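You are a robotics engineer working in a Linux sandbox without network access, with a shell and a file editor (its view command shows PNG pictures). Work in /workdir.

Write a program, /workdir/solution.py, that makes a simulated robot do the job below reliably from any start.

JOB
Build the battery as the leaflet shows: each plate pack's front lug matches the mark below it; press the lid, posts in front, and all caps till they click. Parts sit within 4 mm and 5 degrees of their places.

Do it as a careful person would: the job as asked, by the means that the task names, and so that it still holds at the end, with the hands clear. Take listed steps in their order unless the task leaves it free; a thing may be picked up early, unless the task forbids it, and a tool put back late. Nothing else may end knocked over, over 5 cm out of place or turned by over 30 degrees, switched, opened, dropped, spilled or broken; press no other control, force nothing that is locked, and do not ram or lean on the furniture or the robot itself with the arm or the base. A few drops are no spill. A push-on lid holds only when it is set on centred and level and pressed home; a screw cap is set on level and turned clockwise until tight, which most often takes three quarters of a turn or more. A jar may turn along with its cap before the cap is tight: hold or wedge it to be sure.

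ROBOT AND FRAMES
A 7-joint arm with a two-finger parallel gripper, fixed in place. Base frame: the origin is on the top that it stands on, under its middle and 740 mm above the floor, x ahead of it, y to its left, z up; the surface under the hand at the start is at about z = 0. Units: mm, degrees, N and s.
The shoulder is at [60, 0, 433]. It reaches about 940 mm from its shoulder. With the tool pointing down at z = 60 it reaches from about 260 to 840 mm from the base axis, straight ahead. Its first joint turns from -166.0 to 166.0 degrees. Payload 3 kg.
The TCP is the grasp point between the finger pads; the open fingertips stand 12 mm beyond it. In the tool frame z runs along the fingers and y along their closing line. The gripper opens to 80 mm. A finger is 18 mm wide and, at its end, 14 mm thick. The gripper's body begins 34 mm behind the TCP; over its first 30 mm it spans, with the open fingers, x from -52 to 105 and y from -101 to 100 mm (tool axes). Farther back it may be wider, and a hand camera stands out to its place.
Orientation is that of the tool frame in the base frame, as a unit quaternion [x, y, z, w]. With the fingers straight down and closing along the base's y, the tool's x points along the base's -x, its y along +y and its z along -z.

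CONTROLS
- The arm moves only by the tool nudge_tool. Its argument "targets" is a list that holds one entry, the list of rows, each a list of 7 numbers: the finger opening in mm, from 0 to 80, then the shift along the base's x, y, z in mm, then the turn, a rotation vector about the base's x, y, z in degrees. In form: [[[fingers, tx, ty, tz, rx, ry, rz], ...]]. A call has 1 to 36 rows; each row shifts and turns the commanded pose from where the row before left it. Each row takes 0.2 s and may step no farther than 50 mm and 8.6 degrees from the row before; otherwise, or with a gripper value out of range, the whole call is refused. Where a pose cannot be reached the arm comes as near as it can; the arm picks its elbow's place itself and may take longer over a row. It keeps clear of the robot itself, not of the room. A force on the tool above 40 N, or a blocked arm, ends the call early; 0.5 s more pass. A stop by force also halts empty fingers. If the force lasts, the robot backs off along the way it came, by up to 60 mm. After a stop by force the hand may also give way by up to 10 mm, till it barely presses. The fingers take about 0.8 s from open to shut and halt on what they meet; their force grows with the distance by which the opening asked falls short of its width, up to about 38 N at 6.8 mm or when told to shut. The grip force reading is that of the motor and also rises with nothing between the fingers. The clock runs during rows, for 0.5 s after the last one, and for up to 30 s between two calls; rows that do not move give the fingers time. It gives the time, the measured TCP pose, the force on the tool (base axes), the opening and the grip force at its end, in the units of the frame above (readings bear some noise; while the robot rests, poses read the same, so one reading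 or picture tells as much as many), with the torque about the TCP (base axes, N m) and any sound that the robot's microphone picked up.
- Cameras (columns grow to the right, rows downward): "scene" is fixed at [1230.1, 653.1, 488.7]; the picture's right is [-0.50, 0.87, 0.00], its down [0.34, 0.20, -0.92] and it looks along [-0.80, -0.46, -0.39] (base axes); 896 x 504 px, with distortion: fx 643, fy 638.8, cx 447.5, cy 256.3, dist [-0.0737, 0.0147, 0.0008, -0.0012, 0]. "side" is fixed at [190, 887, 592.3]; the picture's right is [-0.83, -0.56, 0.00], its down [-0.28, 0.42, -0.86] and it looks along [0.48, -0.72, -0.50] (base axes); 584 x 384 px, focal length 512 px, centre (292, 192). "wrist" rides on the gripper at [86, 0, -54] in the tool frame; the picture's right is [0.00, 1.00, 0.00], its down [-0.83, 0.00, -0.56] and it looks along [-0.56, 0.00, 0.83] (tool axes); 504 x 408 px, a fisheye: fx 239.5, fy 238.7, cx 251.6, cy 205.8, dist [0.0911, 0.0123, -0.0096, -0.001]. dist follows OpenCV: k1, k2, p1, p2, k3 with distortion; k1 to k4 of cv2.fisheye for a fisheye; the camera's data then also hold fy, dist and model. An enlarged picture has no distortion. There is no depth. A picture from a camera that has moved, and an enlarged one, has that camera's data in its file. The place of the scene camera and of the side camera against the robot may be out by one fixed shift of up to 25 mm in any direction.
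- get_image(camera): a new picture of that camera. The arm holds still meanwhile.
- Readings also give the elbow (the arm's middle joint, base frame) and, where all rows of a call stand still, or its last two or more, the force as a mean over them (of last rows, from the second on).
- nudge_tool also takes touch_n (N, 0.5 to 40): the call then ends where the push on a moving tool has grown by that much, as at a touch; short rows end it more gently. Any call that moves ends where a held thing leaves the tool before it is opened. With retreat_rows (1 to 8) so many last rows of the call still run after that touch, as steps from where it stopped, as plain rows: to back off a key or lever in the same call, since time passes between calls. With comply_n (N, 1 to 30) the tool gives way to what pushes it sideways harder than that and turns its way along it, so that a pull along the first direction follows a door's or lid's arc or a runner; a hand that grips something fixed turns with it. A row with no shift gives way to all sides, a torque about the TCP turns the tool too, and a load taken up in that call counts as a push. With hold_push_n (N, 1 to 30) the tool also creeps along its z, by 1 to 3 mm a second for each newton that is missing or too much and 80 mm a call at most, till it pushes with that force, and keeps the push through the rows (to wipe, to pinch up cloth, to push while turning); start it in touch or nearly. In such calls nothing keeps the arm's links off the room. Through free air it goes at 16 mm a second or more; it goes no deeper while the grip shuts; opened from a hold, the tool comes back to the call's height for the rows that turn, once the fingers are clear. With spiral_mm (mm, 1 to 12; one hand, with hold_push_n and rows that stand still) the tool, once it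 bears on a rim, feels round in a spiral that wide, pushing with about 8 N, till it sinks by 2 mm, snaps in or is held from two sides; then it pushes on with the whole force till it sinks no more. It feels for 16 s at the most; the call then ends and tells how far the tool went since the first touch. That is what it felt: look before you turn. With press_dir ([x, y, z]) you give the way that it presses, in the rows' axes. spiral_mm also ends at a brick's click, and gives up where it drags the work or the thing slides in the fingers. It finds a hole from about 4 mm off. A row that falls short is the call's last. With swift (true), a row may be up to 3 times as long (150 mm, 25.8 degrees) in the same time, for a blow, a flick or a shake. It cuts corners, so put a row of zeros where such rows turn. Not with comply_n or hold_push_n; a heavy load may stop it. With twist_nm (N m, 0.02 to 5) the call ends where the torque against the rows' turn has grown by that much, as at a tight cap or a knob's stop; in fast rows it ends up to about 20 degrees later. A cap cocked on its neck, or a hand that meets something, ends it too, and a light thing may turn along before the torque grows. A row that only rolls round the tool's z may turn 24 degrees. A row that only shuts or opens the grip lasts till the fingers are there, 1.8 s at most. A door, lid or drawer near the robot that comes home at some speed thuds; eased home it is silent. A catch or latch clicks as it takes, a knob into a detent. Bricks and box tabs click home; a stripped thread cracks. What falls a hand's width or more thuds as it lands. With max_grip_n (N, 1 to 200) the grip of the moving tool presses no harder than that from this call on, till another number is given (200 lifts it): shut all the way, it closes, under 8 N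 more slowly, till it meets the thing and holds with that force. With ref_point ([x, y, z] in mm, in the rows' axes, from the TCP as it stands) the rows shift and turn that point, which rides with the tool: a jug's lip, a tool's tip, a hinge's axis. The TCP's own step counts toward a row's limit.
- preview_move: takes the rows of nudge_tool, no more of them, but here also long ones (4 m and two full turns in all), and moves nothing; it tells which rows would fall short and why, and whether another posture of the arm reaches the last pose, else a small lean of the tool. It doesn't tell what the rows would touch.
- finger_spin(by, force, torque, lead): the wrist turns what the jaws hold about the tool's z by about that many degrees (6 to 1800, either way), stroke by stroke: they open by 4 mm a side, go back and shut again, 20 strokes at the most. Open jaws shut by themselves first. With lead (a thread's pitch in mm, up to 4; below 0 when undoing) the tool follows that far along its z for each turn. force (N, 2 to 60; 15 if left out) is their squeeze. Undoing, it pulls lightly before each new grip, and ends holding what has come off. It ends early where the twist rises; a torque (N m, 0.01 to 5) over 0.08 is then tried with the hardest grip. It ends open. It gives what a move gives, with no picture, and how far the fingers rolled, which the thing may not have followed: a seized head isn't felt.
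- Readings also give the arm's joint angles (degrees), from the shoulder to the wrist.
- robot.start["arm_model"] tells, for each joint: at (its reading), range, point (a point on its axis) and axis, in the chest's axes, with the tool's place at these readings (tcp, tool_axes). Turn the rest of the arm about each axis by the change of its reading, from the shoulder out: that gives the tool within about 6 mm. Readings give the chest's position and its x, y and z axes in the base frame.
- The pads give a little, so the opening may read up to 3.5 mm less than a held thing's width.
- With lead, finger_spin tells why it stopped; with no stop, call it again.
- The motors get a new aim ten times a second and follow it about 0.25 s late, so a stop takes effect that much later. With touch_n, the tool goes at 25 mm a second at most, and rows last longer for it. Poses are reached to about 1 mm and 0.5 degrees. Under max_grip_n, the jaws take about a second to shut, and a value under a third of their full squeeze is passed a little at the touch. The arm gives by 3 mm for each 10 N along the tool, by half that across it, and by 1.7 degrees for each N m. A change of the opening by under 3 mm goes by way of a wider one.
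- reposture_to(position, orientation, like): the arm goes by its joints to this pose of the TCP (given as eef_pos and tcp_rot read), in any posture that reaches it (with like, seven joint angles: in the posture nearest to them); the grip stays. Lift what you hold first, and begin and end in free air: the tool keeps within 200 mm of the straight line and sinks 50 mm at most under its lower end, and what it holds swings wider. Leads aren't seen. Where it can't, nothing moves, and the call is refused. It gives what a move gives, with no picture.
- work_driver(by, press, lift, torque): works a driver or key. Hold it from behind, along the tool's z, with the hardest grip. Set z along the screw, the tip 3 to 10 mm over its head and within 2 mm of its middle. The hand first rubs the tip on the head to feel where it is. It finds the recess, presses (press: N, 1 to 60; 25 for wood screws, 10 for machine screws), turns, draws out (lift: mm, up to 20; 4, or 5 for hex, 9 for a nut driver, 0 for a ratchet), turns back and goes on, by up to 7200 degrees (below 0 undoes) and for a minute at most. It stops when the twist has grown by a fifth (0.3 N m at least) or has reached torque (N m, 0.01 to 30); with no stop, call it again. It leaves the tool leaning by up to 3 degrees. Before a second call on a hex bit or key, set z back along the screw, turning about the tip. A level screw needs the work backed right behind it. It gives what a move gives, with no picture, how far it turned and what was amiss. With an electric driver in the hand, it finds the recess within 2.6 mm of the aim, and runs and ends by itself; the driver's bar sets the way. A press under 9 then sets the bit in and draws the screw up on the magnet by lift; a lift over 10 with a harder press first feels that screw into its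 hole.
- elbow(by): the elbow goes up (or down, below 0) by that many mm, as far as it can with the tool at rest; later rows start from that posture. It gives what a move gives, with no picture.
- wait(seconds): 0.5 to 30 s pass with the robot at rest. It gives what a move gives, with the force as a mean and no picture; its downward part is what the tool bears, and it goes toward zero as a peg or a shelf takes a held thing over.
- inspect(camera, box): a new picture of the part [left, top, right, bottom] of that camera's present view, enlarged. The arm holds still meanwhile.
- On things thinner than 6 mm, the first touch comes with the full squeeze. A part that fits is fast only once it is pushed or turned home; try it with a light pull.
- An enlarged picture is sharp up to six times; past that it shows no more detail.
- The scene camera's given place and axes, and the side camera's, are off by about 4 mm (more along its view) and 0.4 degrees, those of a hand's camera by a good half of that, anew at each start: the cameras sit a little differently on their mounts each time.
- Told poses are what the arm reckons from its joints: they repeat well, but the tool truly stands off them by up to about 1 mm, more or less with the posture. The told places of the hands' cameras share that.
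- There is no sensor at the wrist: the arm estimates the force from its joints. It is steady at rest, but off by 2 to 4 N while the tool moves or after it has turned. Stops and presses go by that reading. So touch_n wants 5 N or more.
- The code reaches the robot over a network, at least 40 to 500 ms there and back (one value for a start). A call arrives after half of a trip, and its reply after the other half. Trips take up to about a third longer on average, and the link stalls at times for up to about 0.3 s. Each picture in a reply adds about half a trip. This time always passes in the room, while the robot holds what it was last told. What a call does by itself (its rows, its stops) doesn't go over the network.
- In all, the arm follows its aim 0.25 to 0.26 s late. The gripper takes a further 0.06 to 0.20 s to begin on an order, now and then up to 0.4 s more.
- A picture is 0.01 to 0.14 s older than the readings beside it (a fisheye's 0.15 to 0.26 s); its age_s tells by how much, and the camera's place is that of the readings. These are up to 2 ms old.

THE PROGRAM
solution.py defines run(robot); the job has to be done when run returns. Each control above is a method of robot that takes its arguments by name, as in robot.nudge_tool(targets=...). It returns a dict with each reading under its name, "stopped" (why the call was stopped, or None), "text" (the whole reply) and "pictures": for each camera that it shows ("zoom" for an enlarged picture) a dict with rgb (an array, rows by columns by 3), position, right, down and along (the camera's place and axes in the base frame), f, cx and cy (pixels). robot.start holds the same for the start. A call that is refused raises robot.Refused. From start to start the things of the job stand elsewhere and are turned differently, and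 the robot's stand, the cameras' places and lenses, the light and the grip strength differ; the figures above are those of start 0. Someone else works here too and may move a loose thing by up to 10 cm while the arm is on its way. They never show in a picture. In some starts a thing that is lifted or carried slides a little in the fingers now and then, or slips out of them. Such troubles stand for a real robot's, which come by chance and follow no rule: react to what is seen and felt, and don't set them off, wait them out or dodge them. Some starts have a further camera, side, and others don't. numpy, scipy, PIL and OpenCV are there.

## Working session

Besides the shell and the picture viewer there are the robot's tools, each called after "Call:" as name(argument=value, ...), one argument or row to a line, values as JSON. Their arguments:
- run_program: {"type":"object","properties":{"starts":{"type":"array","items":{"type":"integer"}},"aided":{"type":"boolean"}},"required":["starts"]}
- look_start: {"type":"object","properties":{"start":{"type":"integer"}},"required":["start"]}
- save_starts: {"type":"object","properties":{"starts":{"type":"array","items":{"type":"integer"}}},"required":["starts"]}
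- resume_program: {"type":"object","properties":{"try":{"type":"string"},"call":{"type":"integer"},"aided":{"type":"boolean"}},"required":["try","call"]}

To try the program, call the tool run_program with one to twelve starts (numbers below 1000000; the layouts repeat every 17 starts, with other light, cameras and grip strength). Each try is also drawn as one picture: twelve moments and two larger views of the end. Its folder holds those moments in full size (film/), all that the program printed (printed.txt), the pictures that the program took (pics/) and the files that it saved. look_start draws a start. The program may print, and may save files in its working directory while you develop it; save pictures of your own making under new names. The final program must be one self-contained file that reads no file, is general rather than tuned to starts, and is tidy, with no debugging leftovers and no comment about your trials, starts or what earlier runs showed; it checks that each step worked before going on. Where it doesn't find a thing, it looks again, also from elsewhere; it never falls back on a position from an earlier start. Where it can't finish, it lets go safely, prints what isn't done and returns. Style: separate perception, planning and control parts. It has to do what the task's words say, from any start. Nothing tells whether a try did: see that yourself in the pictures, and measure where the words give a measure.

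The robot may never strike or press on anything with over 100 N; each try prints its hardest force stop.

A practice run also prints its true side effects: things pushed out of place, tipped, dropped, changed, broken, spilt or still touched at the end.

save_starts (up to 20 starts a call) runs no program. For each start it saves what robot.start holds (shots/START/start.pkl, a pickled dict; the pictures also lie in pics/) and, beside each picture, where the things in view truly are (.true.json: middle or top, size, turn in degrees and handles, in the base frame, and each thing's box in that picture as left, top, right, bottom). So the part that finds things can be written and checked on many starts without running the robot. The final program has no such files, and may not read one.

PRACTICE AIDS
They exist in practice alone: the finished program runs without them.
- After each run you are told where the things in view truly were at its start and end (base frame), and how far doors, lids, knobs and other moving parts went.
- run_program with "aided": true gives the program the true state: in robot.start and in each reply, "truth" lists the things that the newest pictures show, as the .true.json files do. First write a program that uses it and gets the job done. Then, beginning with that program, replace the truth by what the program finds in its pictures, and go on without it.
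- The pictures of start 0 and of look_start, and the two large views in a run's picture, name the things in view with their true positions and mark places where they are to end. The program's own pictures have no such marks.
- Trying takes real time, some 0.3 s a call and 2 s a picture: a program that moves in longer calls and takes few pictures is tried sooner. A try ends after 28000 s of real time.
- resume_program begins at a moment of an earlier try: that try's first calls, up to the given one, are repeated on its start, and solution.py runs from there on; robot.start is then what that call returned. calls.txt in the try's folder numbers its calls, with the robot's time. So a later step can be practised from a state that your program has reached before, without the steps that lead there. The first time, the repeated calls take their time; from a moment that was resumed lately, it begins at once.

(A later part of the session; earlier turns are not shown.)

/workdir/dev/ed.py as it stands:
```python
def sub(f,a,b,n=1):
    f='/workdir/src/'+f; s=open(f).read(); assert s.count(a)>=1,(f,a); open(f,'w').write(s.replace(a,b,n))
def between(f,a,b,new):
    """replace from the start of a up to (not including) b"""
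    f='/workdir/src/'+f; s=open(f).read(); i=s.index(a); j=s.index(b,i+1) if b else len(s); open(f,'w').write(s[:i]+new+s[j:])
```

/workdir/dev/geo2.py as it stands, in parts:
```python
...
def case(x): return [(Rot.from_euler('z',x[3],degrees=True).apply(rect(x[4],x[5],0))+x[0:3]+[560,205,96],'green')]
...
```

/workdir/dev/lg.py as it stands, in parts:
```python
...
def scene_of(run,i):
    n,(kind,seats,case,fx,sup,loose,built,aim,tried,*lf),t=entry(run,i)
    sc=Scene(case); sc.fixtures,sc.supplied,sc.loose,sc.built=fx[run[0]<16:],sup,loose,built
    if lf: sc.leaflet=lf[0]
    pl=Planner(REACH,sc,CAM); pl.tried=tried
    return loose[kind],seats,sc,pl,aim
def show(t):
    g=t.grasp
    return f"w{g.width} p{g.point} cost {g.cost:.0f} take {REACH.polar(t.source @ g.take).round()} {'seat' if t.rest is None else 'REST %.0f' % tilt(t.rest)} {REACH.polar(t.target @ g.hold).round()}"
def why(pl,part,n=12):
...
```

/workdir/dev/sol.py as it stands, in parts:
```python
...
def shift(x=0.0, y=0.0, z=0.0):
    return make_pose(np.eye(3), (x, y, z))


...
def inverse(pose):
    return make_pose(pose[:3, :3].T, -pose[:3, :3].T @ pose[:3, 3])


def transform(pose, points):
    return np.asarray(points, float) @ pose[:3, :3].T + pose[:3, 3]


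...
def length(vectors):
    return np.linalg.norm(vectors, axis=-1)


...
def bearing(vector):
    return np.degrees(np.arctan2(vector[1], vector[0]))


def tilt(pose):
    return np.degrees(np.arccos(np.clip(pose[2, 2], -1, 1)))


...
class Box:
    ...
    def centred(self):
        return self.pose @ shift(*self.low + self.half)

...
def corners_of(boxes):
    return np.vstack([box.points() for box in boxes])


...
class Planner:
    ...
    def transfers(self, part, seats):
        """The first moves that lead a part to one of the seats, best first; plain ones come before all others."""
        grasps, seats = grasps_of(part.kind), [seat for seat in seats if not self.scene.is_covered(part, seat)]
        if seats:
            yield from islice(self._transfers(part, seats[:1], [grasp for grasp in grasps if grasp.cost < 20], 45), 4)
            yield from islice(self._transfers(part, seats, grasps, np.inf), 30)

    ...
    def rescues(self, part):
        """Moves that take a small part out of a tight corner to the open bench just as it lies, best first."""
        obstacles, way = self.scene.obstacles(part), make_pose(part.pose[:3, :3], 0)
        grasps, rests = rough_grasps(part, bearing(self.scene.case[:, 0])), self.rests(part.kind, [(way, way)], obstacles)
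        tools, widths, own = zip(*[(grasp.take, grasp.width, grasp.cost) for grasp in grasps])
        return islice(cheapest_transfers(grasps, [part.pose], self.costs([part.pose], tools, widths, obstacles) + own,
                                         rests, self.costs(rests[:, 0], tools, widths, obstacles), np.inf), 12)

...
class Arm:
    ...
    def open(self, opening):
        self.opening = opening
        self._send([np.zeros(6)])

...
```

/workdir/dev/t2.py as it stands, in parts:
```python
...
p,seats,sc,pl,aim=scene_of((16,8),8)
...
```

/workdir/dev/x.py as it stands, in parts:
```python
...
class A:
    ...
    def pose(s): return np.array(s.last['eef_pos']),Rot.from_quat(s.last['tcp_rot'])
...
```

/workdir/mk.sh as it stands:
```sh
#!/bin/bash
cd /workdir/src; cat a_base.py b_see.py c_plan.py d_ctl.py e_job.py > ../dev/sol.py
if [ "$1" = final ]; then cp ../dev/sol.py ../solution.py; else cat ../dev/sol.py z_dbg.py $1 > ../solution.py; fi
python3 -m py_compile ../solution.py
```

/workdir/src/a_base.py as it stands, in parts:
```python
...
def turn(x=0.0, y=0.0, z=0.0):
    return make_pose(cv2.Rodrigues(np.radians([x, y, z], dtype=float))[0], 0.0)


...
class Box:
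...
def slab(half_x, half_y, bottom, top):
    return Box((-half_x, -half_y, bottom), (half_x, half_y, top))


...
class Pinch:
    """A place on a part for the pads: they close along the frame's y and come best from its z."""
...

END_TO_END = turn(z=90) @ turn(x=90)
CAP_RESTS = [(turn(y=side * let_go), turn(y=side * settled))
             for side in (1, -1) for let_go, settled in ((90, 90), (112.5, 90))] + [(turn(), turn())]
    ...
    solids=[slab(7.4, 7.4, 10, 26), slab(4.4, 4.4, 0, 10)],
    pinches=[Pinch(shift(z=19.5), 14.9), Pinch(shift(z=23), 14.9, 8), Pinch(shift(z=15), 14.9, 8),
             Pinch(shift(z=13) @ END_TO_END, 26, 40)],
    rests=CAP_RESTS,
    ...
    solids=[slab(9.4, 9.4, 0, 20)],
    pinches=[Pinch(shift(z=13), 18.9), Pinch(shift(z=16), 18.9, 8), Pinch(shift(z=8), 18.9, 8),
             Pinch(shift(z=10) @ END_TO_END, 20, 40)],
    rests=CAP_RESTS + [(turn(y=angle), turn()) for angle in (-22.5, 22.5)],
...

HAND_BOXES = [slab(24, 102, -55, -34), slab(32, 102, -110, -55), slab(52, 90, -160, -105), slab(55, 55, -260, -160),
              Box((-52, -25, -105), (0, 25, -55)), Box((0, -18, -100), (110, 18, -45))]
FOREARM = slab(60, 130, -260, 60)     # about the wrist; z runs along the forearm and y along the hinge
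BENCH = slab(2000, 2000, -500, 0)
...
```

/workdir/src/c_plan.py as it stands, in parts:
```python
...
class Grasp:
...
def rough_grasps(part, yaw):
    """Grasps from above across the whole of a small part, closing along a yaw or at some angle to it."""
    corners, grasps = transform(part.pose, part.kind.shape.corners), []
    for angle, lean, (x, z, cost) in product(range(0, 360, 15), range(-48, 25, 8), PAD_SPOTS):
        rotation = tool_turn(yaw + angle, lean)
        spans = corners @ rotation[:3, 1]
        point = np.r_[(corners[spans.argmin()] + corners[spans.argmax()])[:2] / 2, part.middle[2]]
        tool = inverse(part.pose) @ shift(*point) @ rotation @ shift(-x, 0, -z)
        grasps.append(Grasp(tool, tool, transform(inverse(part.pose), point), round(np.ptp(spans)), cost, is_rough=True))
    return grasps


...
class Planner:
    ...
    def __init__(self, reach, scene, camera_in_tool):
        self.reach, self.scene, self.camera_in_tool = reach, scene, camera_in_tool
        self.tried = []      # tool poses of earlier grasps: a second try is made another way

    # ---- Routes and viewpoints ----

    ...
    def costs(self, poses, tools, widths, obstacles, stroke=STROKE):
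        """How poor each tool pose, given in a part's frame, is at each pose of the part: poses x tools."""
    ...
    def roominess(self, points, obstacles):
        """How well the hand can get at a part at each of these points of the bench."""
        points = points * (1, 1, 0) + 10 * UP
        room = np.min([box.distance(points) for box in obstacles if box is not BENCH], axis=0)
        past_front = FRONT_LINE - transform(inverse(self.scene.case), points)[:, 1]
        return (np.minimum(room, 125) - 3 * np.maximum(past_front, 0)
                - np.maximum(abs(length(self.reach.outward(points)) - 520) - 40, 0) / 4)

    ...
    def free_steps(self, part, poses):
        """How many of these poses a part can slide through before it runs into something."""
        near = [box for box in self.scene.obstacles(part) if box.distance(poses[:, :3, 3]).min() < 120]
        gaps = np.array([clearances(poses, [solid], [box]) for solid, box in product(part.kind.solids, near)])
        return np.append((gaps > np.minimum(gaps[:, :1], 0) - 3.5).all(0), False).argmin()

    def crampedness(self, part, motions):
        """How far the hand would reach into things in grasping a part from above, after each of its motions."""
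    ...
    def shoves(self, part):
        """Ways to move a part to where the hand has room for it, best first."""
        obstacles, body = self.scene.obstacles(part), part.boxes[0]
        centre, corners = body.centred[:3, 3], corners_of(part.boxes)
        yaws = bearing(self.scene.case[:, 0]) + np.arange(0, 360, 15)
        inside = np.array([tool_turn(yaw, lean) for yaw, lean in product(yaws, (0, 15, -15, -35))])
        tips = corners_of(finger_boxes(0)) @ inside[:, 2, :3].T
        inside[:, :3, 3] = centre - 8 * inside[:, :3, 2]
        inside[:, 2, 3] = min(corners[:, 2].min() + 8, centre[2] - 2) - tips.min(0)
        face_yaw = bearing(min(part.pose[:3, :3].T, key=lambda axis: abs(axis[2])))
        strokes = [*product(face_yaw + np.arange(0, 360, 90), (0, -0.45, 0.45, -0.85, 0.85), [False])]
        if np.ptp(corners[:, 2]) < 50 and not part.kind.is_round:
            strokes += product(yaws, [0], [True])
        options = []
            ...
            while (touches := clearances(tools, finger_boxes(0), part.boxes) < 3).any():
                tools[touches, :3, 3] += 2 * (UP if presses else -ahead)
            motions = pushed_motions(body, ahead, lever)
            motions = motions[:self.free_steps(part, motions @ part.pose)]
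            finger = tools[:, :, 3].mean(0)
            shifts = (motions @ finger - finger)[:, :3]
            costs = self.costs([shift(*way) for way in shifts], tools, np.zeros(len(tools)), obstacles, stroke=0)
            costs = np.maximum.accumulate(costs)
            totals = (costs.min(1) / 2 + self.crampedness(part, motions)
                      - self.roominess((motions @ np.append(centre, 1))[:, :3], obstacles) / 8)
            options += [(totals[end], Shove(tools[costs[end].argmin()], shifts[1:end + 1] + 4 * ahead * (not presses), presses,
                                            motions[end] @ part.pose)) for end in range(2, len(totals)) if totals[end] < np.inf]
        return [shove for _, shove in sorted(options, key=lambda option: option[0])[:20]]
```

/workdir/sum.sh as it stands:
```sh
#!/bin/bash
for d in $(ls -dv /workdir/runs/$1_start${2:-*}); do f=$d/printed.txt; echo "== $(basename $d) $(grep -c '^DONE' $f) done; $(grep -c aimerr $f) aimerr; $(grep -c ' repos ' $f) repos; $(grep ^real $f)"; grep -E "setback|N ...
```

```bash
cd /workdir && cat src/z_dbg.py src/x2.py dev/t2.py dev/lg.py dev/ed.py
```

```text
# ---- practice wrapper (not part of the final program) ----
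import pickle as _pk, time as _tm, traceback as _tb
np.set_printoptions(precision=2, suppress=True, linewidth=200)
_S = {"truth": [], "n": 0, "log": [], "tcp": None}
_NAMES = {"plate pack": "plate pack", "lid": "battery lid", "vent cap": "vent cap", "plus post cap": "plus post cap"}
def _near(name, p):
    L = [t for t in _S["truth"] if t["name"] == _NAMES.get(name, name)]
    return min(L, key=lambda t: length(np.array(t["centre"]) - p)) if L else None
def _cmp(kind, pose):
    m = Part(kind, pose).middle; t = _near(kind.name, m)
    s = f"{kind.name} mid {m.round(1)} yaw {bearing(pose[:, 0]):.1f} tilt {tilt(pose):.1f}"
    return s + (f" | ERR {(m - t['centre']).round(1)} true yaw {t['yaw']} tilt {t['tilt']}" if t else "")
class _Robot:
    def __init__(s, r): s.r = r; s.start = r.start; s.Refused = r.Refused; _S["truth"] = r.start.get("truth", [])
    def __getattr__(s, name):
        def f(**k):
            _S["n"] += 1
            r = getattr(s.r, name)(**k)
            if r.get("truth"): _S["truth"] = r["truth"]
            if "eef_pos" in r:
                ex = {a: b for a, b in r.items() if a not in ("stopped", "text", "time", "eef_pos", "tcp_rot", "ft_force", "moment", "finger_gap", "grasp_force", "joint angles", "elbow", "chest position", "chest axes", "pictures", "truth", "mean force", "stops so far") and not a.startswith(("joints allow", "stopped in"))}
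                st = (r["stopped"] or "").replace("the force on the tool changed by as much as was asked; the commanded pose now lies on the row's line, as far along as the tool got", "TOUCH")
                h = ""
                if r["grasp_force"] > 3 and r["finger_gap"] > 3 and _S["truth"]:
                    T = make_pose(Rotation.from_quat(r["tcp_rot"]).as_matrix(), r["eef_pos"])
                    L = _S.get("job") and _S["job"].load
                    t = L and _near(L.kind.name, transform(T, L.middle))
                    if t: h = f"held {transform(inverse(T), t['centre']).round(1)} tilt {t['tilt']}"
                print(f"  #{_S['n']} t{r['time']} {name[:5]} n{len(k.get('targets', [[]])[0])} {r['eef_pos']} F{r['ft_force']} g{r['finger_gap']}/{r['grasp_force']} q{[int(j) for j in r['joint angles']]} e{[int(j) for j in r['elbow']]} {h} {st} {ex or ''}")
            elif name == "preview_move" and "short" in r["text"]: print(f"  #{_S['n']} preview", r["text"][:150])
            return r
        return f
def _wrap(name, show):
    g = globals()[name]
    def f(*a, **k):
        t0 = _tm.time(); keep = _pk.dumps(_flat(a)); r = g(*a, **k)
        print(f"{name}[{len(_S['log'])}] @{_S['n']} ({_tm.time() - t0:.1f}s)", show(a, r)); _S["log"].append((name, keep, _S["truth"], _S["n"]))
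        return r
    globals()[name] = f
def _flat(a):
    if isinstance(a, (list, tuple)): return [_flat(b) for b in a]
    if isinstance(a, View):
        d = dict(a.__dict__); d["image"] = None; d["screens"] = _flat(a.screens); return {"View": d}
    if isinstance(a, Box): return {"Box": (a.low, a.high, a.pose)}
    if isinstance(a, Shape): return {"Shape": "case" if a is CASE_SHAPE else "lid"}
    if isinstance(a, Kind): return {"Kind": a.name}
    if isinstance(a, Part): return {"Part": (a.kind.name, a.pose)}
    return a
_vi = View.__init__
def _vinit(s, picture, mount=np.eye(4), gains=None):
    _vi(s, picture, mount, gains); s.n = _S["n"]; s.gains = neutral_gains(picture["rgb"]) if gains is None else gains
View.__init__ = _vinit
_wrap("spot_case", lambda a, r: [(round(l, 2), p[:2, 3].round(), round(bearing(p[:, 0]))) for l, p in r])
_wrap("calibrate", lambda a, r: f"case {r[0][:3, 3]} yaw {bearing(r[0][:, 0]):.2f} mount {difference(np.eye(4), r[1])} support {r[2]:.2f}")
_wrap("locate_leaflet", lambda a, r: difference(a[1] @ turn(x=-35), r).round())
_wrap("read_marks", lambda a, r: r)
_wrap("spot_parts", lambda a, r: f"{len(a[0])} views, {len(r[0])} of {len(a[3])} in place, {len(r[1])} others" + "".join("\n      " + _cmp(p.kind, p.pose) for p in r[1]))
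_wrap("fit_fallen", lambda a, r: f"support {r[1]:.2f} " + _cmp(a[1].kind, r[0]))
_wrap("fit_resting", lambda a, r: f"views {len(a[0])} support {r[1]:.2f} " + _cmp(a[1].kind, r[0]))
_wrap("fit_held", lambda a, r: f"support {r[1]:.2f} slide {difference(np.eye(4), r[0] @ inverse(a[2].pose))} " + _cmp(a[2].kind, a[1] @ r[0]))
_wrap("fit_fixture", lambda a, r: f"support {r[1]:.2f} moved {difference(a[2], r[0] @ a[2])[[0, 1, 5]]}")
_ji, _jc, _jn = Job.__init__, Job.choose, Job.insert
def _jinit(s, r): _ji(s, r); _S["job"] = s
def _jchoose(s, p, transfers):
    seats = _S["seats"]
    t0 = _tm.process_time(); sc = s.scene; kind = p.kind
    _S["log"].append(("choose", _pk.dumps(_flat([sc.loose.index(p), list(seats), sc.case, sc.fixtures, sc.supplied, sc.loose, sc.built, s.arm.aim, s.planner.tried, sc.leaflet])), _S["truth"], _S["n"]))
    i = len(_S['log']) - 1; t = _jc(s, p, transfers)
    h = f"[{i}] ({_tm.process_time() - t0:.0f}s) {kind.name} at {(transform(inverse(sc.case), p.middle) + 96 * UP).round()} tilt {tilt(p.pose):.0f} to {bearing((inverse(sc.case) @ p.pose)[:, 2]):.0f}"
    if t:
        g = t.grasp; print(f"CHOSE{h} {'ROUGH ' * g.is_rough}w{g.width} p{g.point} cost {g.cost:.0f} take {s.reach.polar(t.source @ g.take).round()[1:]} {'seat' if t.rest is None else 'REST %.0f' % tilt(t.rest)} {s.reach.polar(t.target @ g.hold).round()[1:]}")
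    else: print(f"NOPLAN{h}")
    return t
_jm = Job.move_one
def _jmove(s, k, seats): _S["seats"] = seats; return _jm(s, k, seats)
Job.move_one = _jmove
def _sbinit(s, m): Exception.__init__(s, m); print("setback:", m)
Setback.__init__ = _sbinit
_js = Job.shove
def _jshove(s, p):
    t0 = _tm.process_time(); p0 = Part(p.kind, p.pose); r = _js(s, p); print(f"SHOVE {r} by {((p.middle - p0.middle) @ s.scene.case[:3, :3]).round()} turn {difference(p0.pose, p.pose)[5]:.0f} ({_tm.process_time() - t0:.0f}s)"); return r
Job.shove = _jshove
def _jinsert(s, t):
    k = s.load.kind; _jn(s, t); print("DONE", k.name)
Job.__init__, Job.choose, Job.insert = _jinit, _jchoose, _jinsert
_sd = Arm._send
def _send(s, rows, **k):
    r = _sd(s, rows, **k); e = difference(s.aim, s.pose)
    if length(e[:2]) > 1.5 or length(e[3:]) > 0.8: print("   aimerr", e.round(1))
    return r
Arm._send = _send
for _n, _f in globals().get("_EXTRA", {}).items(): _wrap(_n, _f)
_run = run
def run(robot):
    t0 = _tm.time()
    try: _run(_Robot(robot))
    except Exception: print("CRASH", _tb.format_exc())
    _pk.dump(_S["log"], open("log.pkl", "wb")); print("real", round(_tm.time() - t0), "cpu", round(_tm.process_time())); print(" " * 3000)

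# fault injection for practice: let go at a random row of a carry
import random as _rd
_P = {"plate pack": 0.3, "lid": 0.5, "vent cap": 0.5, "plus post cap": 0.7}
_ji2 = Job.insert
def _jins2(s, target):
    k = s.load.kind; arm = s.arm
    if "rng" not in _S: _S["rng"] = _rd.Random(int(abs(s.scene.case[:3, 3]).sum() * 1000)); _S["drops"] = 0
    if _S["rng"].random() < _P[k.name] and _S.get("last") != len(s.scene.built):
        _S["last"] = len(s.scene.built)
        rows = arm._rows(sum(s.route(s.peek_pose(k, s.load.pose, target, True), arm.gap), []), 42) + [np.zeros(6)]
        n = min(_S["rng"].randrange(len(rows)), 33); T = arm._targets(rows[:n + 2])
        for r in T[0][n:]: r[0] = min(80, s.grasp.width + 14)
        arm._read(arm.robot.nudge_tool(targets=T)); arm.aim = arm.pose; arm.opening = arm.gap
        print("DROP", k.name, "at", (transform(inverse(s.scene.case), transform(arm.pose, s.load.middle)) + 96 * UP).round())
        raise Setback("dropped")
    _ji2(s, target)
Job.insert = _jins2
from lg import *
import time
p,seats,sc,pl,aim=scene_of((16,8),8)
C=sc.case@shift(z=-96)
packs=sorted([q for q in sc.loose if q.kind is PACK],key=lambda q:transform(inverse(C),q.middle)[0])
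p=packs[2]
G=grasps_of(PACK); takes=np.array([g.take for g in G]); W=np.array([g.width for g in G])
rng=np.random.default_rng(int(sys.argv[1]))
def st(): return f"({transform(inverse(C),p.middle)[:2].round()} {bearing((inverse(C)@p.pose)[:,2]):.0f})"
for trial in range(int(sys.argv[2])):
    L=rng.choice([168,190,215,240]); sc.leaflet=leaflet_pose(sc.case,L); obs=sc.obstacles(p); pl.tried=[]
    while True:
        p.pose=C@shift(rng.uniform(-130,160),rng.uniform(-60,150),10.1)@turn(z=rng.uniform(0,360))@turn(y=90)@shift(z=-50.6)
        if clearances(p.pose[None],[s.grown(-1) for s in PACK.solids],obs)[0]>0 and not np.isfinite(pl.costs([p.pose],takes,W,obs).min()): break
    out=[L,st()]; t0=time.time()
    for k in range(6):
        S=pl.shoves(p)
        if not S: out.append('STUCK'); break
        pl.tried.append(S[0].tool); p.pose=S[0].outcome; out.append('PD'[S[0].presses]+st())
        if np.isfinite(pl.costs([p.pose],takes,W,obs).min()): out.append('OK'); break
    print(*out,round((time.time()-t0)/(k+1)),flush=True)
import sys,pickle,glob; sys.path.insert(0,'/workdir/dev')
from sol import *
import sol
from PIL import Image
np.set_printoptions(precision=2,suppress=True,linewidth=200)
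KINDS={k.name:k for k in (PACK,LID,VENT_CAP,POST_CAP)}
def rdir(run): return f'/workdir/runs/{run[0]:03d}_start{run[1]}'
def unflat(a,d):
    if isinstance(a,list): return [unflat(b,d) for b in a]
    if isinstance(a,dict):
        if 'View' in a:
            v=View.__new__(View); v.__dict__.update(a['View']); v.screens=unflat(v.screens,d)
            k=sum(1 for l in open(d+'/calls.txt') if int(l.split()[0])<=v.n and l.split()[-1] in ('get_image','inspect')); fs=[f for f in sorted(glob.glob(f'{d}/pics/*.png'),key=lambda f:int(f.split('/')[-1].split('_')[0])) if '/000_' not in f][k-1:]
            v.file=fs[0]; v.image=np.asarray(Image.open(fs[0]).convert('RGB'),np.float32)*v.gains; return v
        if 'Box' in a: return Box(*a['Box'])
        if 'Shape' in a: return CASE_SHAPE if a['Shape']=='case' else LID.shape
        if 'Kind' in a: return KINDS[a['Kind']]
        if 'Part' in a: return Part(KINDS[a['Part'][0]],a['Part'][1])
    return a
_C={}
def log(run):
    d=rdir(run)
    if d not in _C: _C[d]=pickle.load(open(glob.glob(d+'/**/log.pkl',recursive=True)[0],'rb'))
    return _C[d]
def entry(run,i):
    name,a,truth,n=log(run)[i]; return name,unflat(pickle.loads(a),rdir(run)),truth
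def draw(view,items,scale=1.5,reach=4):
    im=np.clip(view.image,0,255).astype(np.uint8); im=cv2.resize(im,None,fx=scale,fy=scale,interpolation=cv2.INTER_CUBIC)
    for shape,pose in items:
        for pts,nor,sort in edge_probes(view,shape,pose):
            px=view.project(transform(pose,pts)); d,s=find_edges(view,px,nor,sort,reach)
            for p,dd,ss in zip(px,d,s):
                c=(0,255,0) if ss and abs(dd)<1.5 else (255,160,0) if ss else (255,0,255)
                cv2.circle(im,tuple(((p+.5)*scale*16-8).astype(int)),22,c,-1,cv2.LINE_AA,4)
    return im
def save(ims,name,cols=None):
    cols=cols or len(ims); h=max(i.shape[0] for i in ims); w=max(i.shape[1] for i in ims)
    out=np.zeros((h*((len(ims)+cols-1)//cols),w*cols,3),np.uint8)
    for k,i in enumerate(ims): out[k//cols*h:k//cols*h+i.shape[0],k%cols*w:k%cols*w+i.shape[1]]=i
    Image.fromarray(out).save('/workdir/pics/'+name)
START=pickle.load(open('/workdir/shots/0/start.pkl','rb')); REACH=Reach(START)
CAM=inverse(make_pose(Rotation.from_quat(START['tcp_rot']).as_matrix(),START['eef_pos']))@View(START['pictures']['wrist']).pose
def scene_of(run,i):
    n,(kind,seats,case,fx,sup,loose,built,aim,tried,*lf),t=entry(run,i)
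    sc=Scene(case); sc.fixtures,sc.supplied,sc.loose,sc.built=fx[run[0]<16:],sup,loose,built
    if lf: sc.leaflet=lf[0]
    pl=Planner(REACH,sc,CAM); pl.tried=tried
    return loose[kind],seats,sc,pl,aim
def show(t):
    g=t.grasp
    return f"w{g.width} p{g.point} cost {g.cost:.0f} take {REACH.polar(t.source @ g.take).round()} {'seat' if t.rest is None else 'REST %.0f' % tilt(t.rest)} {REACH.polar(t.target @ g.hold).round()}"
def why(pl,part,n=12):
    obs=pl.scene.obstacles(part); G=grasps_of(part.kind); rows=[]
    for spin in part.kind.spins:
      for g in G:
        T=part.pose@spin@g.take
        if T[2,2]<-.35 and abs(T[2,1])<.5:
            f=clearances(T[None],finger_boxes(g.width,STROKE),obs)[0]
            if f>0.4: rows.append((g.width,g.point,round(g.cost),REACH.polar(T).round(),round(f,1),round(clearances(T[None],HAND_BOXES,obs)[0],1),REACH.postures(T[None])[0][0].round()))
    print(len(rows))
    for r in sorted(rows,key=lambda r:-r[5])[:n]: print(*r)
def sub(f,a,b,n=1):
    f='/workdir/src/'+f; s=open(f).read(); assert s.count(a)>=1,(f,a); open(f,'w').write(s.replace(a,b,n))
def between(f,a,b,new):
    """replace from the start of a up to (not including) b"""
    f='/workdir/src/'+f; s=open(f).read(); i=s.index(a); j=s.index(b,i+1) if b else len(s); open(f,'w').write(s[:i]+new+s[j:])
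```

```bash
cd /workdir/dev && cp -r ../src ../src_v3 && python3 - <<'E'
from ed import *
between('a_base.py','HAND_BOXES = [','FOREARM =','''HAND_BOXES = [slab(20, 101, -68, -34), slab(32, 102, -110, -68), slab(52, 90, -160, -105), slab(55, 55, -260, -160),
              Box((-53, -17, -105), (0, 17, -39)), Box((0, -12, -100), (107, 12, -45))]
''')
sub('c_plan.py','(gaps > np.minimum(gaps[:, :1], 0) - 3.5)','(gaps > np.minimum(gaps[:, :1] - 1, -3))')
E
cd .. && ./mk.sh && cd dev && (time python3 t2.py 1 9 > /tmp/a1.txt & python3 t2.py 2 9 > /tmp/a2.txt; wait; cat /tmp/a1.txt /tmp/a2.txt)
```

```text
190 ([ 48. 133.] 14) D([58. 94.] 14) OK 7
215 ([ 56. 119.] -147) D([ 66. 136.] -147) P([ 89. 151.] -137) OK 6
240 ([ -5. 122.] -132) D([-25. 157.] -132) OK 7
190 ([-44. 101.] -171) D([-104.  101.] -171) D([-104.   81.] -171) D([-104.  101.] -171) P([-101.   82.] -171) D([-96. 101.] -171) D([-106.   84.] -171) 8
240 ([ 46. 109.] -133) D([ -4. 159.] -133) OK 8
168 ([ 19. 106.] -1) D([62. 81.] -1) D([36. 66.] -1) D([65. 74.] -1) D([36. 82.] -1) D([65. 89.] -1) P([115.  89.] -1) 7
168 ([  4. 117.] 164) D([-65.  77.] 164) OK 4
190 ([ 60. 132.] 128) D([-50. 132.] 128) OK 7
215 ([-23. 114.] -17) D([-113.  114.] -17) OK 7
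240 ([-47. 131.] -14) P([-31. 165.] -41) OK 9
190 ([-29. 118.] 18) D([58. 95.] 18) OK 6
168 ([  9. 122.] 11) D([52. 97.] 11) OK 6
215 ([ 54. 104.] 175) D([-76. 104.] 175) OK 6
190 ([ 47. 118.] 142) D([-79.  85.] 142) OK 5
240 ([ 42. 146.] -128) D([ 13. 154.] -128) OK 7
168 ([-83. 104.] -144) D([-123.  104.] -144) D([-149.    7.] -144) OK 6
215 ([-78. 103.] -150) P([-107.   96.] -169) D([-101.  115.] -169) D([-107.   96.] -169) D([-101.  115.] -169) D([-101.   95.] -169) D([-101.  115.] -169) 9
190 ([ 21. 121.] -50) D([-69. 121.] -50) D([-88. 116.] -50) OK 6
real	2m21.735s
user	2m12.003s
sys	0m8.257s
```

```bash
cd /workdir/dev && python3 - <<'E'
from ed import *
sub('c_plan.py','''        self.tried = []      # tool poses of earlier grasps: a second try is made another way
''','''        self.tried = []      # tool poses of earlier grasps: a second try is made another way
        self.nooks = []      # points at which a part lay that could not be grasped
''')
sub('c_plan.py','''            totals = (costs.min(1) / 2 + self.crampedness(part, motions)
                      - self.roominess((motions @ np.append(centre, 1))[:, :3], obstacles) / 8)
''','''            ends = (motions @ np.append(centre, 1))[:, :3]
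            totals = (costs.min(1) / 2 + self.crampedness(part, motions) - self.roominess(ends, obstacles) / 8
                      + sum(np.maximum(40 - length(ends - nook), 0) for nook in self.nooks))
''')
sub('c_plan.py','''        centre, corners = body.centred[:3, 3], corners_of(part.boxes)
''','''        centre, corners = body.centred[:3, 3], corners_of(part.boxes)
        self.nooks.append(centre)
''')
s=open('t2.py').read().replace('pl.tried=[]','pl.tried=[]; pl.nooks=[]').replace('range(6)','range(7)'); open('t2.py','w').write(s)
E
cd .. && ./mk.sh && cd dev && (time python3 t2.py 1 9 > /tmp/a1.txt & python3 t2.py 2 12 > /tmp/a2.txt; wait; cat /tmp/a1.txt /tmp/a2.txt)
```

```text
190 ([ 48. 133.] 14) D([58. 94.] 14) OK 6
215 ([ 56. 119.] -147) P([106. 152.] -147) OK 6
240 ([ -5. 122.] -132) D([-25. 157.] -132) OK 8
190 ([-44. 101.] -171) D([-104.  101.] -171) D([-104.   61.] -171) D([-104.   21.] -171) OK 7
240 ([ 46. 109.] -133) D([ -4. 159.] -133) OK 7
168 ([ 19. 106.] -1) D([62. 81.] -1) P([112.  81.] -1) D([122.  63.] -1) D([112. 102.] -1) D([112.  62.] -1) P([130.  60.] -7) STUCK 8
168 ([  4. 117.] 164) D([-65.  77.] 164) OK 5
190 ([ 60. 132.] 128) D([-50. 132.] 128) OK 6
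215 ([-23. 114.] -17) D([-113.  114.] -17) OK 5
240 ([-47. 131.] -14) P([-31. 165.] -41) OK 7
190 ([-29. 118.] 18) D([58. 95.] 18) OK 5
168 ([  9. 122.] 11) D([52. 97.] 11) OK 5
215 ([ 54. 104.] 175) D([-76. 104.] 175) OK 6
190 ([ 47. 118.] 142) D([-79.  85.] 142) OK 5
240 ([ 42. 146.] -128) D([  4. 156.] -128) OK 8
168 ([-83. 104.] -144) D([-123.  104.] -144) D([-149.    7.] -144) OK 6
215 ([-78. 103.] -150) D([-103.  147.] -150) D([-142.  136.] -150) D([-114.  108.] -150) P([-102.   72.] -178) D([-112.   34.] -178) OK 6
190 ([ 21. 121.] -50) D([-69. 121.] -50) D([-29. 121.] -50) D([-129.  121.] -50) OK 5
215 ([-42. 116.] -166) P([-87. 113.] 179) OK 6
215 ([-48. 102.] -7) P([-157.  115.] -7) OK 7
240 ([ 21. 109.] -5) P([-62.  90.] 52) OK 8
real	1m59.155s
user	1m52.137s
sys	0m6.333s
```

```bash
cd /workdir/dev && cat > t6.py <<'E'
from lg import *
import time
for i in (129,135,146):
    p,seats,sc,pl,aim=scene_of((16,10),i)
    C=sc.case@shift(z=-96)
    print(i,p.kind.name,transform(inverse(C),p.middle).round(),tilt(p.pose),bearing((inverse(C)@p.pose)[:,2]))
    T=list(islice(pl.transfers(p,seats),3))
    for t in T: print('  ',show(t))
    if not T: why(pl,p,4)
    R=list(islice(pl.rescues(p),2))
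    for t in R: print('  R',show(t))
E
python3 t6.py
```

```text
129 vent cap [144.  -6.   8.] 89.69052250014312 90.76466947038055
1020
26 [ 0.  0. 13.] 130 [-82. 367.  17. 173.  -6. -45.] 1.7 -0.7 inf
26 [ 0.  0. 13.] 139 [-82. 367.  17. 173.  -6. -45.] 1.7 -0.7 inf
26 [ 0.  0. 13.] 148 [-82. 367.  17. 173.  -6. -45.] 1.7 -0.7 inf
26 [ 0.  0. 13.] 157 [-82. 367.  17. 173.  -6. -45.] 1.7 -0.7 inf
  R w26 p[ 0.   -1.39 13.  ] cost 4 take [-82. 368.  16.  -8.  -0.  -0.] REST 90 [-60. 443.  15.  -0.  -0.  -0.]
  R w26 p[ 0.   -1.39 13.  ] cost 0 take [-82. 368.  14.  -8.  -0.  -0.] REST 90 [-60. 443.  13.  30.   0.  -0.]
135 vent cap [144.  -6.   8.] 89.69052250014312 90.76466947038055
1020
26 [ 0.  0. 13.] 130 [-82. 367.  17. 173.  -6. -45.] 1.7 -0.7 inf
26 [ 0.  0. 13.] 139 [-82. 367.  17. 173.  -6. -45.] 1.7 -0.7 inf
26 [ 0.  0. 13.] 148 [-82. 367.  17. 173.  -6. -45.] 1.7 -0.7 inf
26 [ 0.  0. 13.] 157 [-82. 367.  17. 173.  -6. -45.] 1.7 -0.7 inf
  R w26 p[ 0.   -1.39 13.  ] cost 4 take [-82. 368.  16.  -8.  -0.  -0.] REST 90 [-60. 443.  15.  -0.  -0.  -0.]
  R w26 p[ 0.   -1.39 13.  ] cost 0 take [-82. 368.  14.  -8.  -0.  -0.] REST 90 [-60. 443.  13.  30.   0.  -0.]
146 vent cap [144.  -6.   8.] 89.69052250014312 90.76466947038055
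1020
26 [ 0.  0. 13.] 130 [-82. 367.  17. 173.  -6. -45.] 1.7 -0.7 inf
26 [ 0.  0. 13.] 139 [-82. 367.  17. 173.  -6. -45.] 1.7 -0.7 inf
26 [ 0.  0. 13.] 148 [-82. 367.  17. 173.  -6. -45.] 1.7 -0.7 inf
26 [ 0.  0. 13.] 157 [-82. 367.  17. 173.  -6. -45.] 1.7 -0.7 inf
  R w26 p[ 0.   -1.39 13.  ] cost 4 take [-82. 368.  16.  -8.  -0.  -0.] REST 90 [-81. 743.  15.  -0.  -0.  -0.]
  R w26 p[ 0.   -1.39 13.  ] cost 0 take [-82. 368.  14.  -8.  -0.  -0.] REST 90 [-81. 744.  13.  30.   0.  -0.]
```

```bash
cd /workdir/dev && python3 - <<'E'
from ed import *
sub('a_base.py','END_TO_END = turn(z=90) @ turn(x=90)\n','')
sub('a_base.py',''', Pinch(shift(z=15), 14.9, 8),
             Pinch(shift(z=13) @ END_TO_END, 26, 40)],''',''', Pinch(shift(z=15), 14.9, 8)],''')
sub('a_base.py',''', Pinch(shift(z=8), 18.9, 8),
             Pinch(shift(z=10) @ END_TO_END, 20, 40)],''',''', Pinch(shift(z=8), 18.9, 8)],''')
between('c_plan.py','        grasps.append(Grasp(tool, tool,','    return grasps','''        askew = abs(np.sin(2 * np.arccos(0.999 * rotation[:, 1] @ part.pose[:, 2])))
        grasps.append(Grasp(tool, tool, transform(inverse(part.pose), point), round(np.ptp(spans)),
                            cost + 40 * askew, is_rough=True))
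''')
E
cd .. && ./mk.sh && cd dev && python3 t6.py | grep -v inf
```

```text
129 vent cap [144.  -6.   8.] 89.69052250014312 90.76466947038055
204
14.9 [ 0.  0. 15.] 112 [-81. 370.  15.  82. -67.  10.] 2.1 -8.4 2.0
14.9 [ 0.  0. 23.] 30 [-84. 368.  15. -95.  67.  -6.] 2.1 -11.8 7.0
14.9 [ 0.  0. 23.] 30 [-84. 368.  15.  85.  67.  -6.] 2.1 -11.8 6.0
  R w26 p[ 0.   -1.39 13.  ] cost 8 take [-82. 368.  16.  -8.  -0.  -0.] REST 90 [-60. 443.  15.  -0.  -0.  -0.]
  R w26 p[ 0.   -1.39 13.  ] cost 4 take [-82. 368.  14.  -8.  -0.  -0.] REST 90 [-60. 443.  13.  30.   0.  -0.]
135 vent cap [144.  -6.   8.] 89.69052250014312 90.76466947038055
204
14.9 [ 0.  0. 15.] 112 [-81. 370.  15.  82. -67.  10.] 2.1 -8.4 2.0
14.9 [ 0.  0. 23.] 30 [-84. 368.  15. -95.  67.  -6.] 2.1 -11.8 7.0
14.9 [ 0.  0. 23.] 30 [-84. 368.  15.  85.  67.  -6.] 2.1 -11.8 6.0
  R w26 p[ 0.   -1.39 13.  ] cost 8 take [-82. 368.  16.  -8.  -0.  -0.] REST 90 [-60. 443.  15.  -0.  -0.  -0.]
  R w26 p[ 0.   -1.39 13.  ] cost 4 take [-82. 368.  14.  -8.  -0.  -0.] REST 90 [-60. 443.  13.  30.   0.  -0.]
146 vent cap [144.  -6.   8.] 89.69052250014312 90.76466947038055
204
14.9 [ 0.  0. 15.] 112 [-81. 370.  15.  82. -67.  10.] 2.1 -8.4 2.0
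14.9 [ 0.  0. 23.] 30 [-84. 368.  15. -95.  67.  -6.] 2.1 -11.8 7.0
14.9 [ 0.  0. 23.] 30 [-84. 368.  15.  85.  67.  -6.] 2.1 -11.8 6.0
  R w26 p[ 0.   -1.39 13.  ] cost 8 take [-82. 368.  16.  -8.  -0.  -0.] REST 90 [-81. 743.  15.  -0.  -0.  -0.]
  R w26 p[ 0.   -1.39 13.  ] cost 4 take [-82. 368.  14.  -8.  -0.  -0.] REST 90 [-81. 744.  13.  30.   0.  -0.]
```

Call:
run_program(
  starts=[20,21,22,23,24,25],
)

```text
start 20: the program ran to its end; ended at 601 s after 315 calls; force stops 0; side effects: none; picture: runs/023_start20/film.png
truly, at the start (base frame, mm): plate pack middle [835.0, 105.0, 57.0], turned 180.0 degrees; plate pack middle [785.0, 105.0, 57.0], turned 180.0 degrees; plate pack middle [735.0, 105.0, 57.0], turned 180.0 degrees; plate pack middle [385.0, 105.0, 57.0], turned 0.0 degrees; plate pack middle [335.0, 105.0, 57.0], turned 0.0 degrees; plate pack middle [285.0, 105.0, 57.0], turned 0.0 degrees; battery lid middle [788.0, 374.0, 22.0], turned 76.0 degrees; vent cap middle [335.0, 260.0, 21.0], turned 180.0 degrees; vent cap middle [295.0, 260.0, 21.0], turned 180.0 degrees; vent cap middle [255.0, 260.0, 21.0], turned 180.0 degrees; vent cap middle [335.0, 220.0, 21.0], turned 180.0 degrees; vent cap middle [295.0, 220.0, 21.0], turned 180.0 degrees; vent cap middle [255.0, 220.0, 21.0], turned 180.0 degrees; plus post cap middle [482.0, 341.0, 10.0], turned 147.0 degrees; battery case middle [560.0, 205.0, 52.0], turned 180.0 degrees
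truly, at the end (base frame, mm): plate pack middle [621.0, 205.0, 62.0], turned -180.0 degrees; plate pack middle [572.0, 206.0, 62.0], turned -180.0 degrees; plate pack middle [524.0, 206.0, 62.0], turned -180.0 degrees; plate pack middle [499.0, 205.0, 62.0], turned 0.0 degrees; plate pack middle [548.0, 206.0, 62.0], turned 0.0 degrees; plate pack middle [597.0, 206.0, 62.0], turned 0.0 degrees; battery lid middle [561.0, 206.0, 111.0], turned -180.0 degrees; vent cap middle [524.0, 206.0, 136.0], turned 165.0 degrees; vent cap middle [573.0, 206.0, 136.0], turned 165.0 degrees; vent cap middle [622.0, 206.0, 136.0], turned 151.0 degrees; vent cap middle [500.0, 205.0, 136.0], turned 165.0 degrees; vent cap middle [549.0, 206.0, 136.0], turned 165.0 degrees; vent cap middle [598.0, 206.0, 136.0], turned 165.0 degrees; plus post cap middle [619.0, 239.0, 129.0], turned -63.0 degrees; battery case middle [560.0, 205.0, 52.0], turned 180.0 degrees; leaflet middle [647.0, -148.0, 133.0], turned 178.0 degrees

start 21: the program ran to its end; ended at 613 s after 311 calls; force stops 0; side effects: none; picture: runs/023_start21/film.png
truly, at the start (base frame, mm): plate pack middle [835.0, 105.0, 57.0], turned 180.0 degrees; plate pack middle [785.0, 105.0, 57.0], turned 180.0 degrees; plate pack middle [735.0, 105.0, 57.0], turned 180.0 degrees; plate pack middle [385.0, 105.0, 57.0], turned 0.0 degrees; plate pack middle [335.0, 105.0, 57.0], turned 0.0 degrees; plate pack middle [285.0, 105.0, 57.0], turned 0.0 degrees; battery lid middle [781.0, 274.0, 22.0], turned -53.0 degrees; vent cap middle [335.0, 260.0, 21.0], turned 180.0 degrees; vent cap middle [295.0, 260.0, 21.0], turned 180.0 degrees; vent cap middle [255.0, 260.0, 21.0], turned 180.0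 degrees; vent cap middle [335.0, 220.0, 21.0], turned 180.0 degrees; vent cap middle [295.0, 220.0, 21.0], turned 180.0 degrees; vent cap middle [255.0, 220.0, 21.0], turned 180.0 degrees; plus post cap middle [442.0, 333.0, 10.0], turned 105.0 degrees; leaflet middle [571.0, -99.0, 133.0], turned 175.0 degrees; battery case middle [560.0, 205.0, 52.0], turned 180.0 degrees
truly, at the end (base frame, mm): plate pack middle [622.0, 206.0, 62.0], turned -180.0 degrees; plate pack middle [573.0, 206.0, 62.0], turned -180.0 degrees; plate pack middle [524.0, 205.0, 62.0], turned 180.0 degrees; plate pack middle [499.0, 206.0, 62.0], turned 0.0 degrees; plate pack middle [549.0, 206.0, 62.0], turned 0.0 degrees; plate pack middle [597.0, 206.0, 62.0], turned 0.0 degrees; battery lid middle [561.0, 206.0, 112.0], turned -180.0 degrees; vent cap middle [524.0, 206.0, 136.0], turned 165.0 degrees; vent cap middle [573.0, 206.0, 136.0], turned 165.0 degrees; vent cap middle [622.0, 206.0, 136.0], turned 150.0 degrees; vent cap middle [500.0, 206.0, 136.0], turned 165.0 degrees; vent cap middle [549.0, 206.0, 136.0], turned 165.0 degrees; vent cap middle [598.0, 206.0, 136.0], turned 165.0 degrees; plus post cap middle [619.0, 239.0, 129.0], turned 105.0 degrees; battery case middle [560.0, 205.0, 52.0], turned -180.0 degrees; leaflet middle [571.0, -99.0, 133.0], turned 175.0 degrees

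start 22: the program ran to its end; ended at 623 s after 321 calls; force stops 0; side effects: none; picture: runs/023_start22/film.png
truly, at the start (base frame, mm): plate pack middle [835.0, 105.0, 57.0], turned 180.0 degrees; plate pack middle [785.0, 105.0, 57.0], turned 180.0 degrees; plate pack middle [735.0, 105.0, 57.0], turned 180.0 degrees; plate pack middle [385.0, 105.0, 57.0], turned 0.0 degrees; plate pack middle [335.0, 105.0, 57.0], turned 0.0 degrees; plate pack middle [285.0, 105.0, 57.0], turned 0.0 degrees; battery lid middle [774.0, 270.0, 22.0], turned 80.0 degrees; vent cap middle [335.0, 260.0, 21.0], turned 180.0 degrees; vent cap middle [295.0, 260.0, 21.0], turned 180.0 degrees; vent cap middle [255.0, 260.0, 21.0], turned 180.0 degrees; vent cap middle [335.0, 220.0, 21.0], turned 180.0 degrees; vent cap middle [295.0, 220.0, 21.0], turned 180.0 degrees; vent cap middle [255.0, 220.0, 21.0], turned 180.0 degrees; plus post cap middle [489.0, 324.0, 10.0], turned -137.0 degrees; battery case middle [560.0, 205.0, 52.0], turned 180.0 degrees
truly, at the end (base frame, mm): plate pack middle [622.0, 205.0, 62.0], turned 180.0 degrees; plate pack middle [573.0, 205.0, 62.0], turned -180.0 degrees; plate pack middle [524.0, 206.0, 62.0], turned 180.0 degrees; plate pack middle [500.0, 205.0, 62.0], turned 0.0 degrees; plate pack middle [549.0, 206.0, 62.0], turned 0.0 degrees; plate pack middle [598.0, 206.0, 62.0], turned 0.0 degrees; battery lid middle [561.0, 206.0, 111.0], turned -180.0 degrees; vent cap middle [524.0, 206.0, 136.0], turned 165.0 degrees; vent cap middle [573.0, 206.0, 136.0], turned 165.0 degrees; vent cap middle [622.0, 206.0, 136.0], turned 150.0 degrees; vent cap middle [500.0, 206.0, 136.0], turned 165.0 degrees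; vent cap middle [549.0, 206.0, 136.0], turned 165.0 degrees; vent cap middle [598.0, 206.0, 136.0], turned 165.0 degrees; plus post cap middle [619.0, 239.0, 129.0], turned 28.0 degrees; battery case middle [560.0, 205.0, 52.0], turned 180.0 degrees; leaflet middle [580.0, -98.0, 133.0], turned -175.0 degrees

start 23: the program ran to its end; ended at 503 s after 310 calls; force stops 0; side effects: none; picture: runs/023_start23/film.png
truly, at the start (base frame, mm): plate pack middle [835.0, 105.0, 57.0], turned 180.0 degrees; plate pack middle [785.0, 105.0, 57.0], turned 180.0 degrees; plate pack middle [735.0, 105.0, 57.0], turned 180.0 degrees; plate pack middle [385.0, 105.0, 57.0], turned 0.0 degrees; plate pack middle [335.0, 105.0, 57.0], turned 0.0 degrees; plate pack middle [285.0, 105.0, 57.0], turned 0.0 degrees; battery lid middle [797.0, 338.0, 22.0], turned 38.0 degrees; vent cap middle [335.0, 260.0, 21.0], turned 180.0 degrees; vent cap middle [295.0, 260.0, 21.0], turned 180.0 degrees; vent cap middle [255.0, 260.0, 21.0], turned 180.0 degrees; vent cap middle [335.0, 220.0, 21.0], turned 180.0 degrees; vent cap middle [295.0, 220.0, 21.0], turned 180.0 degrees; vent cap middle [255.0, 220.0, 21.0], turned 180.0 degrees; plus post cap middle [464.0, 340.0, 10.0], turned 168.0 degrees; leaflet middle [613.0, -153.0, 133.0], turned 178.0 degrees
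truly, at the end (base frame, mm): plate pack middle [622.0, 206.0, 62.0], turned -180.0 degrees; plate pack middle [572.0, 206.0, 62.0], turned 180.0 degrees; plate pack middle [524.0, 205.0, 62.0], turned 180.0 degrees; plate pack middle [500.0, 205.0, 62.0], turned 0.0 degrees; plate pack middle [548.0, 206.0, 62.0], turned 0.0 degrees; plate pack middle [597.0, 206.0, 62.0], turned 0.0 degrees; battery lid middle [561.0, 206.0, 111.0], turned -180.0 degrees; vent cap middle [524.0, 206.0, 136.0], turned 165.0 degrees; vent cap middle [573.0, 206.0, 136.0], turned 165.0 degrees; vent cap middle [622.0, 206.0, 136.0], turned 151.0 degrees; vent cap middle [500.0, 205.0, 136.0], turned 165.0 degrees; vent cap middle [549.0, 206.0, 136.0], turned 165.0 degrees; vent cap middle [598.0, 206.0, 136.0], turned 165.0 degrees; plus post cap middle [619.0, 239.0, 129.0], turned -177.0 degrees; battery case middle [560.0, 205.0, 52.0], turned -180.0 degrees; leaflet middle [613.0, -153.0, 133.0], turned 178.0 degrees

start 24: the program ran to its end; ended at 721 s after 428 calls; force stops 1, the hardest at 40 N; side effects: none; picture: runs/023_start24/film.png
truly, at the start (base frame, mm): plate pack middle [630.0, -481.0, 57.0], turned 135.0 degrees; plate pack middle [594.0, -445.0, 57.0], turned 135.0 degrees; plate pack middle [559.0, -410.0, 57.0], turned 135.0 degrees; plate pack middle [311.0, -163.0, 57.0], turned -45.0 degrees; plate pack middle [276.0, -127.0, 57.0], turned -45.0 degrees; plate pack middle [240.0, -92.0, 57.0], turned -45.0 degrees; battery lid middle [837.0, -302.0, 22.0], turned -59.0 degrees; vent cap middle [385.0, -18.0, 21.0], turned 135.0 degrees; vent cap middle [357.0, 11.0, 21.0], turned 135.0 degrees; vent cap middle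 [329.0, 39.0, 21.0], turned 135.0 degrees; vent cap middle [357.0, -46.0, 21.0], turned 135.0 degrees; vent cap middle [329.0, -18.0, 21.0], turned 135.0 degrees; vent cap middle [301.0, 11.0, 21.0], turned 135.0 degrees; plus post cap middle [523.0, -110.0, 10.0], turned 145.0 degrees; battery case middle [506.0, -215.0, 52.0], turned 135.0 degrees; leaflet middle [384.0, -487.0, 133.0], turned 133.0 degrees
truly, at the end (base frame, mm): plate pack middle [549.0, -259.0, 62.0], turned 135.0 degrees; plate pack middle [515.0, -224.0, 62.0], turned 135.0 degrees; plate pack middle [480.0, -190.0, 62.0], turned 135.0 degrees; plate pack middle [463.0, -173.0, 62.0], turned -45.0 degrees; plate pack middle [498.0, -206.0, 62.0], turned -44.0 degrees; plate pack middle [533.0, -240.0, 62.0], turned -45.0 degrees; battery lid middle [507.0, -216.0, 111.0], turned 135.0 degrees; vent cap middle [480.0, -190.0, 136.0], turned 120.0 degrees; vent cap middle [515.0, -224.0, 136.0], turned 120.0 degrees; vent cap middle [550.0, -259.0, 136.0], turned 105.0 degrees; vent cap middle [463.0, -172.0, 136.0], turned 135.0 degrees; vent cap middle [498.0, -207.0, 136.0], turned 120.0 degrees; vent cap middle [533.0, -241.0, 136.0], turned 120.0 degrees; plus post cap middle [571.0, -233.0, 129.0], turned -20.0 degrees; battery case middle [506.0, -215.0, 52.0], turned 135.0 degrees; leaflet middle [384.0, -487.0, 133.0], turned 133.0 degrees

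start 25: the program ran to its end; ended at 507 s after 320 calls; force stops 0; side effects: none; picture: runs/023_start25/film.png
truly, at the start (base frame, mm): plate pack middle [835.0, 105.0, 57.0], turned 180.0 degrees; plate pack middle [785.0, 105.0, 57.0], turned 180.0 degrees; plate pack middle [735.0, 105.0, 57.0], turned 180.0 degrees; plate pack middle [385.0, 105.0, 57.0], turned 0.0 degrees; plate pack middle [335.0, 105.0, 57.0], turned 0.0 degrees; plate pack middle [285.0, 105.0, 57.0], turned 0.0 degrees; battery lid middle [762.0, 355.0, 22.0], turned 116.0 degrees; vent cap middle [335.0, 260.0, 21.0], turned 180.0 degrees; vent cap middle [295.0, 260.0, 21.0], turned 180.0 degrees; vent cap middle [255.0, 260.0, 21.0], turned 180.0 degrees; vent cap middle [335.0, 220.0, 21.0], turned 180.0 degrees; vent cap middle [295.0, 220.0, 21.0], turned 180.0 degrees; vent cap middle [255.0, 220.0, 21.0], turned 180.0 degrees; plus post cap middle [426.0, 213.0, 10.0], turned 30.0 degrees; leaflet middle [540.0, -146.0, 133.0], turned -177.0 degrees; battery case middle [560.0, 205.0, 52.0], turned 180.0 degrees
truly, at the end (base frame, mm): plate pack middle [621.0, 206.0, 62.0], turned 180.0 degrees; plate pack middle [573.0, 206.0, 62.0], turned 180.0 degrees; plate pack middle [524.0, 206.0, 62.0], turned 180.0 degrees; plate pack middle [499.0, 205.0, 62.0], turned 0.0 degrees; plate pack middle [548.0, 205.0, 62.0], turned 0.0 degrees; plate pack middle [597.0, 206.0, 62.0], turned 0.0 degrees; battery lid middle [561.0, 206.0, 112.0], turned -180.0 degrees; vent cap middle [524.0, 206.0, 136.0], turned 165.0 degrees; vent cap middle [573.0, 206.0, 136.0], turned 165.0 degrees; vent cap middle [622.0, 206.0, 136.0], turned 150.0 degrees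; vent cap middle [500.0, 206.0, 136.0], turned 165.0 degrees; vent cap middle [549.0, 206.0, 136.0], turned 165.0 degrees; vent cap middle [598.0, 206.0, 136.0], turned 165.0 degrees; plus post cap middle [619.0, 239.0, 129.0], turned 120.0 degrees; battery case middle [560.0, 205.0, 52.0], turned -180.0 degrees; leaflet middle [540.0, -146.0, 133.0], turned -177.0 degrees
```

```bash
cd /workdir && W=200 H=30 ./sum.sh 023
```

```text
== 023_start20 14 done; 0 aimerr; 7 repos; real 487 cpu 27
== 023_start21 14 done; 0 aimerr; 3 repos; real 485 cpu 27
== 023_start22 14 done; 0 aimerr; 9 repos; real 478 cpu 27
== 023_start23 14 done; 0 aimerr; 4 repos; real 434 cpu 28
== 023_start24 14 done; 9 aimerr; 15 repos; real 640 cpu 64
 #162 t294.8 n3 [537.7, -246.1, 136.0] F[1.4, -0.1, 3.8] g27.8/24.9 stopped in row 3: the force on the tool passed its limit at 40 N (the readings are from after the stop); 
setback: the lid does not go in
fit_fallen[55] @221 (5.3s) support 0.80 lid mid [ 664. -125.1 22.3] yaw 167.9 tilt 0.0
setback: the lid is not where it was
fit_fallen[60] @248 (6.0s) support 0.82 lid mid [ 709.6 -173.3 22.1] yaw 170.8 tilt 0.0
== 023_start25 14 done; 0 aimerr; 9 repos; real 434 cpu 25
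```

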